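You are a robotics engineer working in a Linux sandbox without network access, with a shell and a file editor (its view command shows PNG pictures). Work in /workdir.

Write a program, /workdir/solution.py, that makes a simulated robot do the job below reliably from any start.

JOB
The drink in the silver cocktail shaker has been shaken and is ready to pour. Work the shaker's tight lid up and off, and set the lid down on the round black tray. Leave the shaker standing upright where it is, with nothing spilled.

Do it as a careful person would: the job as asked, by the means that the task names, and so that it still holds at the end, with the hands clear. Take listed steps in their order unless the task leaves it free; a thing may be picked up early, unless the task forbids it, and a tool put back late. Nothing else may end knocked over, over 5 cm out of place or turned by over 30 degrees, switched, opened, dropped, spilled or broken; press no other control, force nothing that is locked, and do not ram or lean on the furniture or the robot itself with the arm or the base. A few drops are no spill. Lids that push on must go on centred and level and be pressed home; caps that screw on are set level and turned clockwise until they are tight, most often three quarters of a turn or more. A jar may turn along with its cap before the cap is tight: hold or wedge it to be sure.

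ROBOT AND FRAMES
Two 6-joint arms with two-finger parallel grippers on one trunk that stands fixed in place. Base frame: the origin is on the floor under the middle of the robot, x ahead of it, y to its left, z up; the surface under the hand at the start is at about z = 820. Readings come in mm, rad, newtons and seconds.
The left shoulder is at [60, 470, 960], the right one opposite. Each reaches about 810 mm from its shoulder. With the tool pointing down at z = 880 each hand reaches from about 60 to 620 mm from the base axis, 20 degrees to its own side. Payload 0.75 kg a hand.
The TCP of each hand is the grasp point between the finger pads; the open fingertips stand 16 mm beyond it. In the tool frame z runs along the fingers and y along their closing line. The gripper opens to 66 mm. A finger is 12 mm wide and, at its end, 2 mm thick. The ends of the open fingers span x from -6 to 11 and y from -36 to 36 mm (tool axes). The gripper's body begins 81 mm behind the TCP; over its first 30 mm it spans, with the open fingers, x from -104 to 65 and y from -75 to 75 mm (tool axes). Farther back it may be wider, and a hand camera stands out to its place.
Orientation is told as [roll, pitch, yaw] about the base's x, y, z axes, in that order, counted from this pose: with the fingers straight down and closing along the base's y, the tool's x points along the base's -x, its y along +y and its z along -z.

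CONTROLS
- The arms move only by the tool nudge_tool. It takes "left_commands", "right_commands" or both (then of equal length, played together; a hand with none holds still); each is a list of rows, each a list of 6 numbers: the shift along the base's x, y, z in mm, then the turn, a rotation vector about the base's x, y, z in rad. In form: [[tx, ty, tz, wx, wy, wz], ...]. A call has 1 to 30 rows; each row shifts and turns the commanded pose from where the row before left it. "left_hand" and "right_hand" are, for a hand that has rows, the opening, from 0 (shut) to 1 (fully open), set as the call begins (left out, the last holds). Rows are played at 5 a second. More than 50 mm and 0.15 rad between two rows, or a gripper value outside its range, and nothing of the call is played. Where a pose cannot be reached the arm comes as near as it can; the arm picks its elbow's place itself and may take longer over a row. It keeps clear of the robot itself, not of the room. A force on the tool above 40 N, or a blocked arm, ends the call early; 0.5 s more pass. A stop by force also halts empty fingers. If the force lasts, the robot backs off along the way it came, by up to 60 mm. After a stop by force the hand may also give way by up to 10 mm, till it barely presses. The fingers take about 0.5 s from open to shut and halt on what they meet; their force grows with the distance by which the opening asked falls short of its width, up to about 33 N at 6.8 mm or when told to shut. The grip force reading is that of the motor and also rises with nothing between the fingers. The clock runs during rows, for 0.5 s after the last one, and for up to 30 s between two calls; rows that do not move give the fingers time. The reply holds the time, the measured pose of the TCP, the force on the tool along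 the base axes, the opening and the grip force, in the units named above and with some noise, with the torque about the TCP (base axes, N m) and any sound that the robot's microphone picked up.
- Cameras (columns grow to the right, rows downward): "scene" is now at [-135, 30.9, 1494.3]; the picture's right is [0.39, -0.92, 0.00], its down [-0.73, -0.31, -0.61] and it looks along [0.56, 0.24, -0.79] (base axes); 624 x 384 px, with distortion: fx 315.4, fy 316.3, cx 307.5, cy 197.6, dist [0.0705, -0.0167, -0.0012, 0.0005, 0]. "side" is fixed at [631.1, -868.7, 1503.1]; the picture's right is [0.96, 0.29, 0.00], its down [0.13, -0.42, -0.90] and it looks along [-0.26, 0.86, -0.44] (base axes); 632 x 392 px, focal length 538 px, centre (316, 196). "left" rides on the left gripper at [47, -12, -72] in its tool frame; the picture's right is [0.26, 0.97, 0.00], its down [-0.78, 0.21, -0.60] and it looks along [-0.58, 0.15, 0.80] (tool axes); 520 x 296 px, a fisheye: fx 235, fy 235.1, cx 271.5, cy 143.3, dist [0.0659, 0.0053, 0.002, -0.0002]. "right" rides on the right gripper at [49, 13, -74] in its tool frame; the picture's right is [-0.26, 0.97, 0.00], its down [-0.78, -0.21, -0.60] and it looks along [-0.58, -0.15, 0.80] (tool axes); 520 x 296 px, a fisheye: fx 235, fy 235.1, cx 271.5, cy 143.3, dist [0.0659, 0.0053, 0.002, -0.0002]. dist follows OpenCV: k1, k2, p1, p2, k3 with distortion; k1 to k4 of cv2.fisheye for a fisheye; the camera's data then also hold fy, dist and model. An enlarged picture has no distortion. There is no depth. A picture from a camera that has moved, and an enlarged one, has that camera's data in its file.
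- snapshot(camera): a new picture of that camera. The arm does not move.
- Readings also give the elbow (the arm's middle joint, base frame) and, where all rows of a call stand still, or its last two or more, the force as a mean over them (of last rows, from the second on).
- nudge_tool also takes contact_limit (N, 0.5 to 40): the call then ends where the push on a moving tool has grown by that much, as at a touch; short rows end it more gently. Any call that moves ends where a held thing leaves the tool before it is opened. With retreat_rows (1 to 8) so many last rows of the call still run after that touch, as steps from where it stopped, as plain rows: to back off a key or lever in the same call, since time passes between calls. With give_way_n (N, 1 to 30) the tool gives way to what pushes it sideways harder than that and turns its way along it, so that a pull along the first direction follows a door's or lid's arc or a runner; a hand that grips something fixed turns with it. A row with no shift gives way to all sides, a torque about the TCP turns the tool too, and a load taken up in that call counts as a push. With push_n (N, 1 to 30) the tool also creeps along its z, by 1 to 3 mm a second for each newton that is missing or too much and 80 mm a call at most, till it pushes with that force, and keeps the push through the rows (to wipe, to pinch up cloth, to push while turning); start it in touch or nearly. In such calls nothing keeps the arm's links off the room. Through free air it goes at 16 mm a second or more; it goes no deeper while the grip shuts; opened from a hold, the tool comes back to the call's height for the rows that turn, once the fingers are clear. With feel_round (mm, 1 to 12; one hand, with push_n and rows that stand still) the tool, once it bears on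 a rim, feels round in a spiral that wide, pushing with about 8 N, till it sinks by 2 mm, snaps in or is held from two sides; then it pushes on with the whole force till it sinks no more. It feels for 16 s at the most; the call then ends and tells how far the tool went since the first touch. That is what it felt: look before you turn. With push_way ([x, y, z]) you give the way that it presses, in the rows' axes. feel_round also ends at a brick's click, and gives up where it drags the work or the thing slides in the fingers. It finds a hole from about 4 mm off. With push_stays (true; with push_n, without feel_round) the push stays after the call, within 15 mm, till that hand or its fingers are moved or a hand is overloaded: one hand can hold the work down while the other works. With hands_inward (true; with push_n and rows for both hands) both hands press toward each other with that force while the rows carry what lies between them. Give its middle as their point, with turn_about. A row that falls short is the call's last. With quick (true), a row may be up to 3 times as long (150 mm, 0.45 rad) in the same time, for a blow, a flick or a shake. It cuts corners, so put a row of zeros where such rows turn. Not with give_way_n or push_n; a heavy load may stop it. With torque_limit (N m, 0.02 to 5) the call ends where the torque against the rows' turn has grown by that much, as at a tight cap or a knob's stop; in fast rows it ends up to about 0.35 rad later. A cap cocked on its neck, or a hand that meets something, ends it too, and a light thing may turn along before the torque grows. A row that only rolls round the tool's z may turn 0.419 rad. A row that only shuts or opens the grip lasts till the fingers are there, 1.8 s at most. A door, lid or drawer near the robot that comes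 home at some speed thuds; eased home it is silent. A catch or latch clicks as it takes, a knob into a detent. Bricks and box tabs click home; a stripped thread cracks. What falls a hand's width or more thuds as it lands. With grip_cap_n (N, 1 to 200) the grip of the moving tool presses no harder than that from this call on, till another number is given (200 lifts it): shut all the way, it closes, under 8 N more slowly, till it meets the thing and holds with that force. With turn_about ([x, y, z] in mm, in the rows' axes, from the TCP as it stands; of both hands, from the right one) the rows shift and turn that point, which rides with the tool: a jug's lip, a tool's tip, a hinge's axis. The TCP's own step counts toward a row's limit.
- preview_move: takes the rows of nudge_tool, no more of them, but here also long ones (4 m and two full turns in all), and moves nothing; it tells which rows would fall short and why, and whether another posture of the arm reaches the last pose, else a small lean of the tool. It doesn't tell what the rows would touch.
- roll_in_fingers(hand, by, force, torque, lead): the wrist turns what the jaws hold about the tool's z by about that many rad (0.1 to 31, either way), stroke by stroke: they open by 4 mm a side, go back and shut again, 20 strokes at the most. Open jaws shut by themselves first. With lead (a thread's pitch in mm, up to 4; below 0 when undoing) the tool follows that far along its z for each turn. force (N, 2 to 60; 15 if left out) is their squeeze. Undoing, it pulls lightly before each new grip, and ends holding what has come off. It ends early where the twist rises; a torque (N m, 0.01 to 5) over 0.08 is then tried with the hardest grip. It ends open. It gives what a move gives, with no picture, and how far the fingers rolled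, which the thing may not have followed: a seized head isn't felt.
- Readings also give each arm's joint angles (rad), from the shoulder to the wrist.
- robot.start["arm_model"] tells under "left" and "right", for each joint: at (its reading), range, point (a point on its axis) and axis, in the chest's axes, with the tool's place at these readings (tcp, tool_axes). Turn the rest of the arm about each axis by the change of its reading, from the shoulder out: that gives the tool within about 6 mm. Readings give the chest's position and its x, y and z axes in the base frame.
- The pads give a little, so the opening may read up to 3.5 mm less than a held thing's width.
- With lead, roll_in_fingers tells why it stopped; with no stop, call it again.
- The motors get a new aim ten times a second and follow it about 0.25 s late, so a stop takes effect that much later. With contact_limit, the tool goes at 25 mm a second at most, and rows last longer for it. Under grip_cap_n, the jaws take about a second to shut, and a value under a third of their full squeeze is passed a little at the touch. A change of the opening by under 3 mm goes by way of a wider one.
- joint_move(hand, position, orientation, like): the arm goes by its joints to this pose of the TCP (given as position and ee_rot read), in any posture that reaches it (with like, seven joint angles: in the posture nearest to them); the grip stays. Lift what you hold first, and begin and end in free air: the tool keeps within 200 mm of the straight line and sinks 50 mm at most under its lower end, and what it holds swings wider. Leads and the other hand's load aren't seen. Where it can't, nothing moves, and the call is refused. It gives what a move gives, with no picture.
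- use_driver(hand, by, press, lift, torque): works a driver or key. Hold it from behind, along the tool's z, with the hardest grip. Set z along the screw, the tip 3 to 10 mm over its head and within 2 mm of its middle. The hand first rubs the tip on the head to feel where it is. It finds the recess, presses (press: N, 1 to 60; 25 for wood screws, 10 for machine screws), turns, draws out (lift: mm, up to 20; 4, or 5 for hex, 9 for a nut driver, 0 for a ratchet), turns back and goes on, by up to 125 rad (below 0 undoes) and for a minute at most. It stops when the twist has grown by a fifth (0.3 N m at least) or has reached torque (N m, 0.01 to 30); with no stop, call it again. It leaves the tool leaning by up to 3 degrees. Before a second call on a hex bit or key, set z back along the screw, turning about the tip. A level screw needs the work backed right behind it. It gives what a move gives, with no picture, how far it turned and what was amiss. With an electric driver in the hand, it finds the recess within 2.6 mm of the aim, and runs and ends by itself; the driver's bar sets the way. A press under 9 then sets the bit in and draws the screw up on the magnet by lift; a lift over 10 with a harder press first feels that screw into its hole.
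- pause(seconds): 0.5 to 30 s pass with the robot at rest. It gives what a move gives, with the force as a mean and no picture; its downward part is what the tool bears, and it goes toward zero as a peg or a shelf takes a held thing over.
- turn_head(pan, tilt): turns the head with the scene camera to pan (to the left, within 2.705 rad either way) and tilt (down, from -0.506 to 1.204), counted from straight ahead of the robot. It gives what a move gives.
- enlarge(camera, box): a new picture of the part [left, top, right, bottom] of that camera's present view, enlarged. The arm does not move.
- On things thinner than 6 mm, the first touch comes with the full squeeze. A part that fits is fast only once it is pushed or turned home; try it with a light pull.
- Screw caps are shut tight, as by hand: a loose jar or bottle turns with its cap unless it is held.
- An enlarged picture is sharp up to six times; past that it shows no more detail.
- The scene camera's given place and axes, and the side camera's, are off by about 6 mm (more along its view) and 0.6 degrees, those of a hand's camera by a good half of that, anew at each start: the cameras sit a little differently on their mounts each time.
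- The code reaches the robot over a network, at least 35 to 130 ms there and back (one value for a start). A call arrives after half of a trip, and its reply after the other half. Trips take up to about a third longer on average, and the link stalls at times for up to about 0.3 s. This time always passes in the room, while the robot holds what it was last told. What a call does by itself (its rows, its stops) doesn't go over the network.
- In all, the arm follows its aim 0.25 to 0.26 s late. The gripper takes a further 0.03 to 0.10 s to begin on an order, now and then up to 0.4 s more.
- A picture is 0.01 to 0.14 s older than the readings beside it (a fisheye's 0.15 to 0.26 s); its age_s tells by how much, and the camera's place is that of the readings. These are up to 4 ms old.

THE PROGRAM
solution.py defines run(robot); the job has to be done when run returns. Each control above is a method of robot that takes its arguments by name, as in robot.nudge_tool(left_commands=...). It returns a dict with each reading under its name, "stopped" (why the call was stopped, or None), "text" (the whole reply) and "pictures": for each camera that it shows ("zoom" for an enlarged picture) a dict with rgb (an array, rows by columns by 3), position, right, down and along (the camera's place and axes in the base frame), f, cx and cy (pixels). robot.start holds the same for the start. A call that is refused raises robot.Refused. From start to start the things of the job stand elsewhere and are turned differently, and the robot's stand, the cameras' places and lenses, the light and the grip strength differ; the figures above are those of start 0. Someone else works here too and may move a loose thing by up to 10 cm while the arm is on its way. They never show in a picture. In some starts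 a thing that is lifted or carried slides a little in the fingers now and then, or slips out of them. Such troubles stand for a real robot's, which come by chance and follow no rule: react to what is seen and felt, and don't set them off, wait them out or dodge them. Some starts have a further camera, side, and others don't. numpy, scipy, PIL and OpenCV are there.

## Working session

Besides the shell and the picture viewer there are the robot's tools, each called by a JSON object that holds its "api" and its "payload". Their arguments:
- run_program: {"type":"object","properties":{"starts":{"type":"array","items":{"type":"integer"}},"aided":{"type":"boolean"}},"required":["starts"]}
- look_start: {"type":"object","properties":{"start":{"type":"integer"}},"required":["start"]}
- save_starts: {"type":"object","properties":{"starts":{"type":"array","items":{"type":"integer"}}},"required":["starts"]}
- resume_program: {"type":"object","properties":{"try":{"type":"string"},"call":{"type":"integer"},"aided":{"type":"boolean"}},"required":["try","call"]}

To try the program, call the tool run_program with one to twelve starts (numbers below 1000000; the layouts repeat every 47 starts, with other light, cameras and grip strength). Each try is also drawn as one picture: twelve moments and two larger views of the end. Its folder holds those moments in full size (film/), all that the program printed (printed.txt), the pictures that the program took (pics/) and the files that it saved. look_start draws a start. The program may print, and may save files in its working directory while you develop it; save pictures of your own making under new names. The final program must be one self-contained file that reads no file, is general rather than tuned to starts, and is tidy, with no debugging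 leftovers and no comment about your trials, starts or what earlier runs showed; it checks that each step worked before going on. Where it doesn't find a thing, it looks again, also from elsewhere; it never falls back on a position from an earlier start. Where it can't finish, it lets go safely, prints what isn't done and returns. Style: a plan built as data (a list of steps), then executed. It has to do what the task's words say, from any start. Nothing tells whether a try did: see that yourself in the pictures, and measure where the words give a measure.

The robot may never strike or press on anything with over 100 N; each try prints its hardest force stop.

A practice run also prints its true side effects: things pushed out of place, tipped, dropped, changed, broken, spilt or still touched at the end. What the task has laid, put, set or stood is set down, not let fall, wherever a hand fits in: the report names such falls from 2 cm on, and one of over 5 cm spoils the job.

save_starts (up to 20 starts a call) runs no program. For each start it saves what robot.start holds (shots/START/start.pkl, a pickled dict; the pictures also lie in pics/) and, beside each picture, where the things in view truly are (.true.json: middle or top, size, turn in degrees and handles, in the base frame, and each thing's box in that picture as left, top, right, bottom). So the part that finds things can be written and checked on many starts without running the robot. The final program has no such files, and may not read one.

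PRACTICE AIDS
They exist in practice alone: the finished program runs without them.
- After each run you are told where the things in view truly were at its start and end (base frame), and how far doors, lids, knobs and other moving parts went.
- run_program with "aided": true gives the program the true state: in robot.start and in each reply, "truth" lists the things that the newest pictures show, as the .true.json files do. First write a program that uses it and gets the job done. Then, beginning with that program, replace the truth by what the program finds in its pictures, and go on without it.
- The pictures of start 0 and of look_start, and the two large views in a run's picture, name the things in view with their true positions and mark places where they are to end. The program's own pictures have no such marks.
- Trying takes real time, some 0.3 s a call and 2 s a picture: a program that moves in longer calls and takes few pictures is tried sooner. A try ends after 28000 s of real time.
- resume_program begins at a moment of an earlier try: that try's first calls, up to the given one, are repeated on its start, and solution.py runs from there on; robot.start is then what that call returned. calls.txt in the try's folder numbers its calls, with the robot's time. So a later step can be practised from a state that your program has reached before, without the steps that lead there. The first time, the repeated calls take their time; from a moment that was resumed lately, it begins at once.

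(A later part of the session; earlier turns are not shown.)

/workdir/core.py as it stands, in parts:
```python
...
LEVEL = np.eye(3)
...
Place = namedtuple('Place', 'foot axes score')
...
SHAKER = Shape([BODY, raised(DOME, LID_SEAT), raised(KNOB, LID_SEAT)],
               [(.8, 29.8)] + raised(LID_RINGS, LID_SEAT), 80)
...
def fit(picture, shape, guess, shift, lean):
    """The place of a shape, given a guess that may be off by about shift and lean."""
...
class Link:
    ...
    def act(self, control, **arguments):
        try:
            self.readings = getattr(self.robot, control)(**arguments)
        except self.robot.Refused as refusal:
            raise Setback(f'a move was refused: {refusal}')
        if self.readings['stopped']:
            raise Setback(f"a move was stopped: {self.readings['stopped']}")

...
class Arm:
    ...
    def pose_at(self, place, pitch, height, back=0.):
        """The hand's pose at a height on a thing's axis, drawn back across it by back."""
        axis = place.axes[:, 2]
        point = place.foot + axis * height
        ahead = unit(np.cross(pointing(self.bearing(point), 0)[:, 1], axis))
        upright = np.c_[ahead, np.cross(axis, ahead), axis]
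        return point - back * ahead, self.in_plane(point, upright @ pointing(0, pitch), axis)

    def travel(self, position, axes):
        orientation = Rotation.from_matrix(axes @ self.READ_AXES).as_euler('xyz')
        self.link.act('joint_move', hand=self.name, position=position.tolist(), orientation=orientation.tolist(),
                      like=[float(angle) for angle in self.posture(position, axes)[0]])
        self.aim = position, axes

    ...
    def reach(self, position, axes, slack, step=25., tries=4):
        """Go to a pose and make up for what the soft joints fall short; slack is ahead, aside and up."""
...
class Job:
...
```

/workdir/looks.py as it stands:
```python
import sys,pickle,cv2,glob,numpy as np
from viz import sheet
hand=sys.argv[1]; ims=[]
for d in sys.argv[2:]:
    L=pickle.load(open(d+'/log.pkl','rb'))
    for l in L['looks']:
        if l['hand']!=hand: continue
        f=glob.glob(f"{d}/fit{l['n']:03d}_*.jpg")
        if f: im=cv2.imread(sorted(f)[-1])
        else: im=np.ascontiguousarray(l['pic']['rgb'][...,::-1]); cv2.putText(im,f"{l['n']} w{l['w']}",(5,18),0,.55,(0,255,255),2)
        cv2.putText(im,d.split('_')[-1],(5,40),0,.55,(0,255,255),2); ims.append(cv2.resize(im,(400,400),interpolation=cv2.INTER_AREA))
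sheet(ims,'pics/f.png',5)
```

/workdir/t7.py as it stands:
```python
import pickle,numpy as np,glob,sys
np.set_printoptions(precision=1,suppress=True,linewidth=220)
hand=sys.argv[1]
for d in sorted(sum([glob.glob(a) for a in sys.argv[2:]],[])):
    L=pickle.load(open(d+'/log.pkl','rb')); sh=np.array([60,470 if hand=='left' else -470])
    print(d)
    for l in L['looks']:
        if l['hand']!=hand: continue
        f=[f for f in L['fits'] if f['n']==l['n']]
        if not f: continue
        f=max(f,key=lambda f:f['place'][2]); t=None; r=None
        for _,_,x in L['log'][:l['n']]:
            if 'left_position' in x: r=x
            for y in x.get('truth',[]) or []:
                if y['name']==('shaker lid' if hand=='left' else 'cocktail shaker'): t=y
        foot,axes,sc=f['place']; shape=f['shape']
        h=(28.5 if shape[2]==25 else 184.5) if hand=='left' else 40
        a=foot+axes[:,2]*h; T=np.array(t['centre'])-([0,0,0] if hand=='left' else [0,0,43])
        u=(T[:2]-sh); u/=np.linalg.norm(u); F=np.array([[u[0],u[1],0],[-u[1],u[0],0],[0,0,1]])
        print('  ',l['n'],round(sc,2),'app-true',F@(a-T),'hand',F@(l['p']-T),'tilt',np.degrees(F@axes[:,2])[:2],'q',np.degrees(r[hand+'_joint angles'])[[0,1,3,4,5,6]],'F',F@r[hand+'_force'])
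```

```bash
cd /workdir && python t7.py left 'runs/015_*'; python looks.py left runs/015_start9
```

```text
runs/015_start9
   2 0.28 app-true [ -0.2  54.8 -33.5] hand [-139.7    3.8   30.2] tilt [3.2 0.4] q [52.2 17.3 98.1 -1.7 -6.2  1.6] F [-15.4   1.1   0.7]
   4 0.24 app-true [ -2.1  34.3 -31.5] hand [-138.4    3.3   30.3] tilt [3.5 1.6] q [52.2 17.5 97.9 -1.8 -6.4  1.6] F [-11.5   2.5   1.2]
   6 0.23 app-true [  2.   15.6 -29.4] hand [-138.2   15.4   30.5] tilt [3.2 3.5] q [51.1 17.6 97.7  0.1 -6.4 -0.1] F [-8.  -0.4  1.9]
   8 0.2 app-true [  1.    9.3 -26.2] hand [-138.3   30.8   30.2] tilt [4.  4.1] q [49.7 17.7 97.6  0.3 -6.4 -0.4] F [-2.3 -1.   2.4]
   10 0.21 app-true [  2.    8.9 -25.3] hand [-138.4   45.9   30.3] tilt [3.3 4.3] q [48.2 17.8 97.5 -0.8 -6.4  0.6] F [-11.6  -2.   -0.4]
   12 0.21 app-true [  1.4   7.8 -25.5] hand [-138.1   34.6   30.4] tilt [4.  4.2] q [49.4 17.7 97.4  2.4 -6.3 -2.3] F [-13.5  -0.6  -0.8]
   14 0.2 app-true [  2.4   8.6 -26.8] hand [-136.4   19.1   30.5] tilt [3.3 3.8] q [50.8 17.7 97.4  1.6 -6.3 -1.5] F [-12.5   0.3   0.7]
   16 0.23 app-true [  1.    8.5 -28.1] hand [-136.3    3.3   30.6] tilt [3.  2.8] q [52.3 17.7 97.5  2.4 -6.4 -2.2] F [-3.9  0.6  2.4]
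   18 0.22 app-true [  3.   11.3 -28.8] hand [-135.6    3.9   17. ] tilt [3.1 3.1] q [52.3 19.  98.8  1.8 -9.5 -1.7] F [ 2.5 -0.4  7.1]
   20 0.22 app-true [  4.   11.3 -26.6] hand [-108.4    1.8   10. ] tilt [3.  3.2] q [52.5 24.1 91.7  2.4 -7.1 -2.3] F [-15.9  -0.   -0.5]
   22 0.22 app-true [  4.7   7.9 -23. ] hand [-77.9  -0.2  10.8] tilt [3.9 3.2] q [52.6 29.4 82.6  1.9 -3.5 -2. ] F [-18.9  -0.8   0. ]
```

View /workdir/pics/f.png

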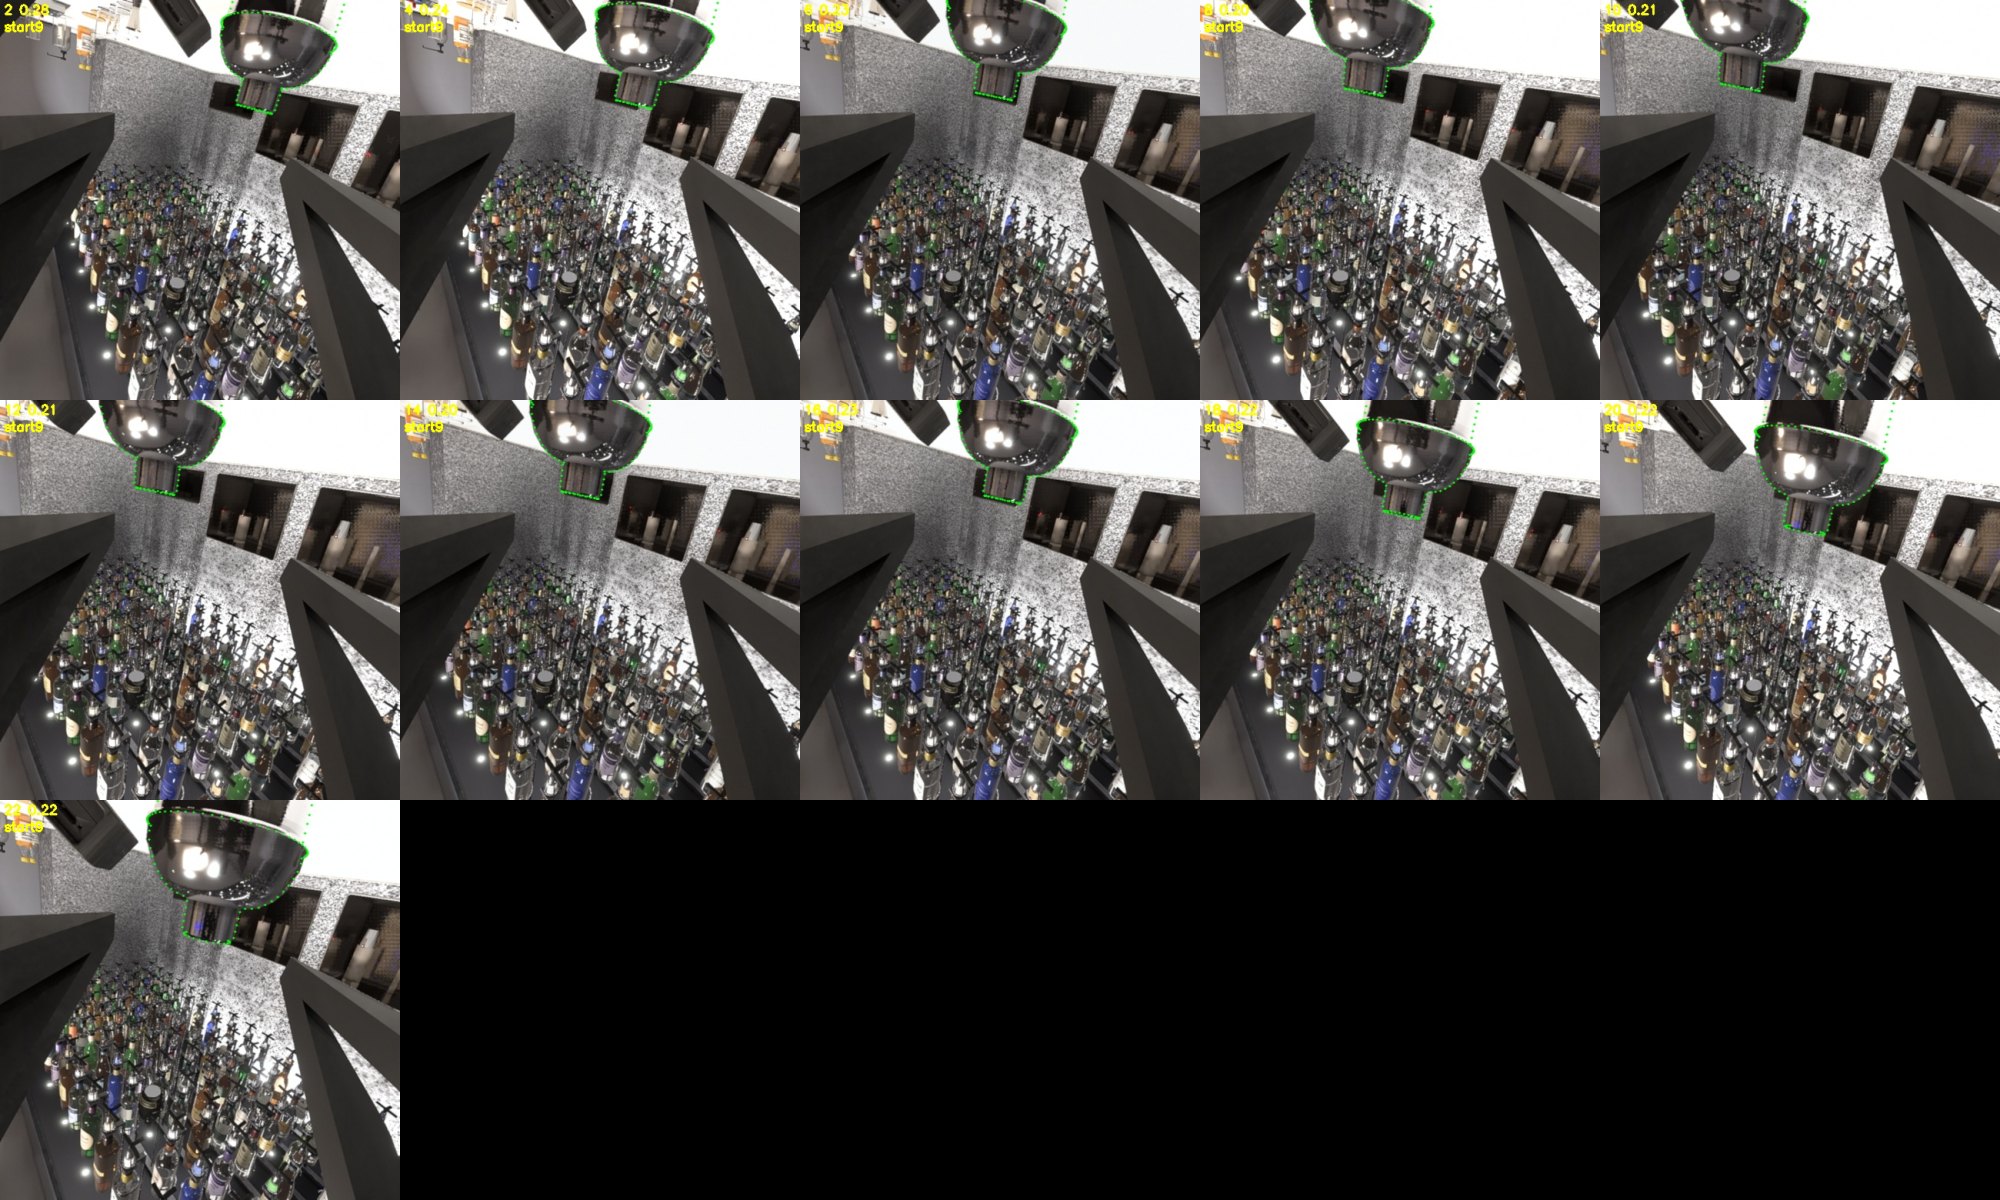

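```bash
cd /workdir && cat > x1.py <<'EOF'


def run(robot):
    job=Job(robot); arm=job.left
    job.shaker=Place(np.array([517.8,-123.1,814.5]),LEVEL,1)
    shape=SHAKER._replace(pivot=175); P=np.radians
    arm.travel(*arm.pose_at(job.shaker,P(40),290,170))
    job.link.act('pause',seconds=10)
    arm.travel(*arm.pose_at(job.shaker,P(40),230,140))
    def look(g,s=25):
        return fit(arm.look(),shape,g,s,.05)
    pl=look(job.shaker)
    job.link.act('pause',seconds=1); pl=look(job.shaker)
    job.link.act('pause',seconds=1); pl=look(job.shaker)
    for p,h,b in ((35,225,80),(30,218,42),(27,218,22),(25,222,6),(25,265,6),(17,265,60),(17,245,140),(17,235,140),(17,235,140)):
        arm.reach(*arm.pose_at(pl,P(p),h,b),slack=(8,2,5)); pl=look(pl,12)
EOF
cat core.py x1.py dbg.py > solution.py
```

```text
(no output)
```

{"api": "resume_program", "payload": {"try": "014_start9", "call": 5, "aided": true}}

```text
start 9: the program crashed; ended at 47 s after 22 calls; force stops 0; side effects: none; picture: runs/016_start9/film.png
truly, at the start (base frame, mm): cocktail shaker middle [512.0, -126.0, 903.0], turned 106.0 degrees; round tray middle [532.0, 278.0, 832.0], turned 176.0 degrees; shaker lid middle [512.0, -126.0, 1005.0], turned 106.0 degrees; shot glass middle [635.0, 23.0, 850.0], turned -90.0 degrees; shot glass middle [635.0, -57.0, 850.0], turned -90.0 degrees
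truly, at the end (base frame, mm): cocktail shaker middle [512.0, -126.0, 903.0], turned 106.0 degrees; round tray middle [532.0, 278.0, 832.0], turned 176.0 degrees; shaker lid middle [512.0, -126.0, 1005.0], turned 106.0 degrees; shot glass middle [635.0, -57.0, 850.0], turned -90.0 degrees; cocktail cherry middle [629.0, -184.0, 833.0], turned -40.0 degrees; cocktail cherry middle [661.0, -150.0, 833.0], turned -90.0 degrees; garnish dish middle [645.0, -220.0, 835.0], turned -88.0 degrees; cocktail cherry middle [629.0, -252.0, 833.0], turned 60.0 degrees; cocktail cherry middle [661.0, -218.0, 833.0], turned 10.0 degrees; shot glass middle [635.0, 23.0, 850.0], turned -90.0 degrees; cocktail cherry middle [661.0, -286.0, 833.0], turned 110.0 degrees; bar spoon middle [605.0, -540.0, 824.0], turned -88.0 degrees; muddler middle [665.0, -520.0, 834.0], turned -93.0 degrees
truly, parts that move: ice bucket handle turns from 93 (shut) to -93 (open) degrees: 93 at the start, 93 to 93 on the way, 93 at the end
Traceback (most recent call last):
  File "solution.py", line 666, in run
    try: _run(_Proxy(robot))
         ~~~~^^^^^^^^^^^^^^^
  File "solution.py", line 603, in run
    arm.reach(*arm.pose_at(pl,P(p),h,b),slack=(8,2,5)); pl=look(pl,12)
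    ~~~~~~~~~^^^^^^^^^^^^^^^^^^^^^^^^^^^^^^^^^^^^^^^^^
  File "solution.py", line 358, in reach
    raise Setback(f'the {self.name} hand did not get to its place')
<run_path>.Setback: the left hand did not get to its place
```

```bash
cd /workdir && python t7.py left 'runs/016_*'; grep -c . runs/016_start9/log.txt; grep -o 't=[0-9.]*' runs/015_start9/log.txt | tr '\n' ' '
```

```text
runs/016_start9
   4 0.3 app-true [ -5.2  21.3 -35.4] hand [-140.3    4.4   36.4] tilt [5.1 2.8] q [52.5 20.4 79.  -0.3 31.3  0.3] F [2.9 0.2 6.5]
   6 0.28 app-true [ -7.1  21.8 -28.5] hand [-139.9    4.3   33.4] tilt [4.7 2.6] q [52.5 20.6 79.1 -0.4 31.1  0.4] F [-3.3  0.4  3.6]
   8 0.28 app-true [ -6.7  21.8 -28.5] hand [-140.1    4.6   32.5] tilt [4.6 2.6] q [52.5 20.7 79.2 -0.4 31.1  0.4] F [-3.7 -0.1  2.8]
   11 0.25 app-true [ -5.3  19.6 -22. ] hand [-84.7  21.4  15.1] tilt [4.9 3. ] q [51.  32.7 63.5  0.1 33.8  2.6] F [-22.7  -2.3  -4.8]
   13 0.22 app-true [ -2.5  19.2 -19.6] hand [-46.   21.9  13.1] tilt [4.4 3. ] q [51.  40.6 52.2 -0.1 33.   3.5] F [-23.8  -0.6  -2.7]
   15 0.17 app-true [ -1.5  18.4 -16.8] hand [-20.7  20.6  14.8] tilt [1.5 3.1] q [51.3 46.1 44.1 -0.3 31.5  3.5] F [-25.3  -0.3  -2. ]
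   17 0.12 app-true [  6.1  19.5 -16.1] hand [-4.7 19.8 20.4] tilt [0.6 0.3] q [51.3 48.7 41.  -0.3 26.8  3.9] F [-22.6  -0.5  -1.3]
60
t=42.1 t= t=45.6 t= t=47.9 t= t=50.4 t= t=53.0 t= t=55.6 t= t=58.5 t= t=61.1 t= t=63.9 t= t=66.7 t= t=69.3 t= 
```

```bash
cd /workdir && grep -v '^>> look' runs/016_start9/log.txt | sed -n 18,50p | cut -c1-220; python - <<'EOF'
import pickle
L=pickle.load(open('/workdir/runs/016_start9/log.pkl','rb'))
for n,kw,r in L['log'][-5:]: print(r['text'][:200].replace('\n',' | '), r.get('left_joint angles'))
s=pickle.load(open('/workdir/shots/9/start.pkl','rb'))
import json; print(json.dumps(s['arm_model']['left']))
EOF
```

```text
    l c[1.6 1.3 0. ] p[ 477.9  -45.6 1020.1] F[-15.5  16.7  -4.8] w66.1 g0.0 q[ 0. 34.  3.]
[11] enlarge t=None left
>> fit 0.249 [ 523.6 -109.6  973.6] d [-0.9 -2.5  6.5] tilt [ 5.3 -2.1]
[12] nudge_tool t=34.4
    l c[ 23.5 -33.   -0. ] p[ 501.7  -76.1 1018.1] F[-14.9  18.6  -2.7] w66.1 g0.0 q[-0. 33.  3.]
[13] enlarge t=None left
>> fit 0.223 [ 524.9 -112.1  975.9] d [ 1.3 -2.6  2.3] tilt [ 5.1 -1.7]
[14] nudge_tool t=37.1
    l c[ 13.3 -20.2   2.4] p[ 515.9  -97.  1019.8] F[-15.5  20.   -2. ] w66.1 g0.0 q[-0. 32.  3.]
[15] enlarge t=None left
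>> fit 0.173 [ 525.2 -113.8  978.7] d [ 0.2 -1.7  2.8] tilt [3.3 0.7]
[16] nudge_tool t=40.0
    l c[  8.2 -11.6   6. ] p[ 524.9 -110.3 1025.4] F[-14.   17.7  -1.3] w66.1 g0.0 q[-0. 27.  4.]
[17] enlarge t=None left
>> fit 0.116 [ 531.1 -119.1  979.4] d [ 6.  -5.3  0.7] tilt [ 0.6 -0.3]
[18] nudge_tool t=42.8
    l c[ 3.5 -4.5 44. ] p[ 530.3 -117.2 1057.6] F[-2.3  2.   0.4] w66.1 g0.0 q[-0. 41.  1.]
[19] nudge_tool t=44.0
    l c[ 0.   0.  11.8] p[ 528.9 -115.4 1084.7] F[-4.5  5.2  1. ] w66.1 g0.0 q[-0. 44.  1.]
[20] nudge_tool t=45.0
    l c[  0.    0.  -15.3] p[ 531.8 -119.8 1032.8] F[ 19.4 -25.2   1.9] w66.1 g0.0 q[-0. 39.  1.]
[21] nudge_tool t=46.1
    l c[ 0.   0.  36.6] p[ 529.5 -116.4 1090.8] F[-5.9  6.5  0.9] w66.1 g0.0 q[-0. 43.  1.]
    # left hand out of reach, approached as far as the arm can: row 2 (row 2: the arm is stretched; short by 17.0 mm and 0.017 rad)
[22] nudge_tool t=47.1
    l c[  0.    0.  -21.4] p[ 531.4 -118.9 1034.1] F[ 21.5 -26.1   1.8] w66.1 g0.0 q[-0. 39.  0.]
Traceback (most recent call last):
  File "solution.py", line 666, in run
    try: _run(_Proxy(robot))
         ~~~~^^^^^^^^^^^^^^^
  File "solution.py", line 603, in run
    arm.reach(*arm.pose_at(pl,P(p),h,b),slack=(8,2,5)); pl=look(pl,12)
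    ~~~~~~~~~^^^^^^^^^^^^^^^^^^^^^^^^^^^^^^^^^^^^^^^^^
time_s: 42.8 | left_position: [530.3, -117.2, 1057.6] | left_ee_rot: [-0.012, -1.101, -0.88] | left_force: [-2.3, 2.0, 0.4] | left_moment: [0.35, 0.22, 0.04] | left_width: 66.1 | left_grasp_force: 0.0 | left_joint  [0.897, 0.986, 0.0, 0.34, -0.005, 0.714, 0.012]
time_s: 44.0 | left_position: [528.9, -115.4, 1084.7] | left_ee_rot: [-0.012, -1.136, -0.878] | left_force: [-4.5, 5.2, 1.0] | left_moment: [-0.31, -0.22, 0.0] | left_width: 66.1 | left_grasp_force: 0.0 | left_join [0.897, 1.005, 0.0, 0.232, -0.005, 0.77, 0.01]
time_s: 45.0 | left_position: [531.8, -119.8, 1032.8] | left_ee_rot: [-0.012, -1.077, -0.881] | left_force: [19.4, -25.2, 1.9] | left_moment: [0.38, 0.22, 0.06] | left_width: 66.1 | left_grasp_force: 0.0 | left_joi [0.897, 1.002, 0.0, 0.38, -0.003, 0.682, 0.009]
time_s: 46.1 | left_position: [529.5, -116.4, 1090.8] | left_ee_rot: [-0.01, -1.162, -0.881] | left_force: [-5.9, 6.5, 0.9] | left_moment: [-0.15, -0.27, 0.03] | left_width: 66.1 | left_grasp_force: 0.0 | left_join [0.897, 0.998, 0.0, 0.241, -0.005, 0.742, 0.009]
time_s: 47.1 | left_position: [531.4, -118.9, 1034.1] | left_ee_rot: [-0.005, -1.078, -0.888] | left_force: [21.5, -26.1, 1.8] | left_moment: [0.36, 0.29, -0.01] | left_width: 66.1 | left_grasp_force: 0.0 | left_jo [0.895, 0.988, 0.0, 0.405, -0.002, 0.672, 0.003]
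{"at": [1.08315, 0.55414, 0.0, 0.65572, 0.0007, 1.94587, 1.0821], "range": [[-3.05433, 3.05433], [-1.81514, 1.22173], [0.0, 0.0], [0.03491, 3.10669], [-3.05433, 3.05433], [-1.8326, 2.19911], [-3.05433, 3.05433]], "point": [[60.0, 470.0, -48.0], [60.0, 470.0, 0.0], [60.0, 470.0, 0.0], [157.7, 285.8, 223.8], [245.4, 120.5, 294.4], [289.2, 37.8, 329.7], [288.5, 39.1, 224.9]], "axis": [[0.0, 0.0, -1.0], [0.8834, 0.4686, 0.0], [0.0, 0.0, 0.0], [0.8834, 0.4686, 0.0], [-0.4384, 0.8265, -0.3531], [0.8835, 0.4684, -0.0007], [0.0073, -0.0123, 0.9999]], "slides": [false, false, false, false, false, false, false], "tcp": [287.9, 40.3, 130.0], "tool_axes": [[-1.0, 0.0004, 0.0065], [0.0004, 0.9999, 0.0123], [-0.0065, 0.0123, -0.9999]]}
```

```bash
cd /workdir && cp core.py core_v1.py && python - <<'EOF'
import json,numpy as np
for n in range(30):
    T=[]
    for c in ('scene','side'):
        T+=json.load(open(f'shots/{n}/pics/000_{c}.true.json'))['things']
    D={}
    for t in T: D[(t['name'],tuple(t['centre']))]=t
    s=[t for t in T if t['name']=='cocktail shaker'][0]; y=[t for t in T if t['name']=='round tray'][0]
    door=[t for t in T if 'cupboard' in t['name']]
    near=[(t['name'][:9],int(t['centre'][0]-s['centre'][0]),int(t['centre'][1]-s['centre'][1]),int(t['foot_top_z'][1]-820)) for t in D.values() if 'foot_top_z' in t and t['foot_top_z'][1]>855 and 'shaker' not in t['name'] and np.hypot(t['centre'][0]-s['centre'][0],t['centre'][1]-s['centre'][1])<420]
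    print(n,s['centre'][:2],'tray',y['centre'][:2],'door',door and door[0].get('pivot'),near)
EOF
```

```text
0 [358.0, -3.0] tray [447.0, 285.0] door [] [('shot glas', 227, 21, 60), ('shot glas', 227, -59, 60)]
1 [440.0, 78.0] tray [515.0, 341.0] door [] [('shot glas', 195, -7, 60), ('shot glas', 195, -87, 60)]
2 [356.0, 82.0] tray [602.0, 366.0] door [] [('shot glas', 229, 54, 60), ('shot glas', 229, -26, 60)]
3 [490.0, -73.0] tray [677.0, 335.0] door [] []
4 [383.0, 34.0] tray [479.0, 368.0] door [] [('shot glas', 252, 79, 60), ('shot glas', 252, -1, 60)]
5 [402.0, -36.0] tray [530.0, 264.0] door [] []
6 [422.0, 107.0] tray [475.0, 427.0] door [] [('shot glas', 213, 50, 60), ('shot glas', 213, -30, 60)]
7 [446.0, -65.0] tray [590.0, 308.0] door [] []
8 [430.0, 186.0] tray [529.0, 463.0] door [] []
9 [512.0, -126.0] tray [532.0, 278.0] door [] [('shot glas', 123, 149, 60), ('shot glas', 123, 69, 60)]
10 [430.0, -6.0] tray [505.0, 295.0] door [] []
11 [506.0, -62.0] tray [482.0, 357.0] door [] []
12 [589.0, 47.0] tray [598.0, 336.0] door [] []
13 [501.0, -122.0] tray [653.0, 233.0] door [] []
14 [383.0, 58.0] tray [573.0, 359.0] door [] [('shot glas', 252, -37, 60)]
15 [483.0, -65.0] tray [531.0, 302.0] door [] [('shot glas', 166, 125, 60), ('shot glas', 166, 45, 60)]
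16 [505.0, -57.0] tray [482.0, 363.0] door [] [('shot glas', 130, 132, 60), ('shot glas', 130, 52, 60)]
17 [473.0, 106.0] tray [469.0, 474.0] door [] [('shot glas', 162, 101, 60), ('shot glas', 162, 21, 60)]
18 [331.0, -48.0] tray [411.0, 359.0] door [] [('shot glas', 254, 156, 60), ('shot glas', 254, 76, 60)]
19 [502.0, 73.0] tray [430.0, 351.0] door [] [('shot glas', 107, 37, 60), ('shot glas', 107, -43, 60)]
20 [436.0, 136.0] tray [513.0, 399.0] door [] [('shot glas', 199, 13, 60), ('shot glas', 199, -67, 60)]
21 [470.0, -4.0] tray [576.0, 368.0] door [] []
22 [477.0, 37.0] tray [460.0, 430.0] door [] [('shot glas', 108, 105, 60), ('shot glas', 108, 25, 60)]
23 [559.0, -79.0] tray [585.0, 322.0] door [] []
24 [439.0, 26.0] tray [535.0, 290.0] door [] []
25 [482.0, 31.0] tray [547.0, 344.0] door [] []
26 [409.0, -111.0] tray [552.0, 302.0] door [] [('shot glas', 226, 184, 60)]
27 [575.0, -29.0] tray [536.0, 383.0] door [] []
28 [420.0, 189.0] tray [499.0, 448.0] door [] []
29 [426.0, -34.0] tray [630.0, 426.0] door [] [('shot glas', 209, 97, 60), ('shot glas', 209, 177, 60)]
```

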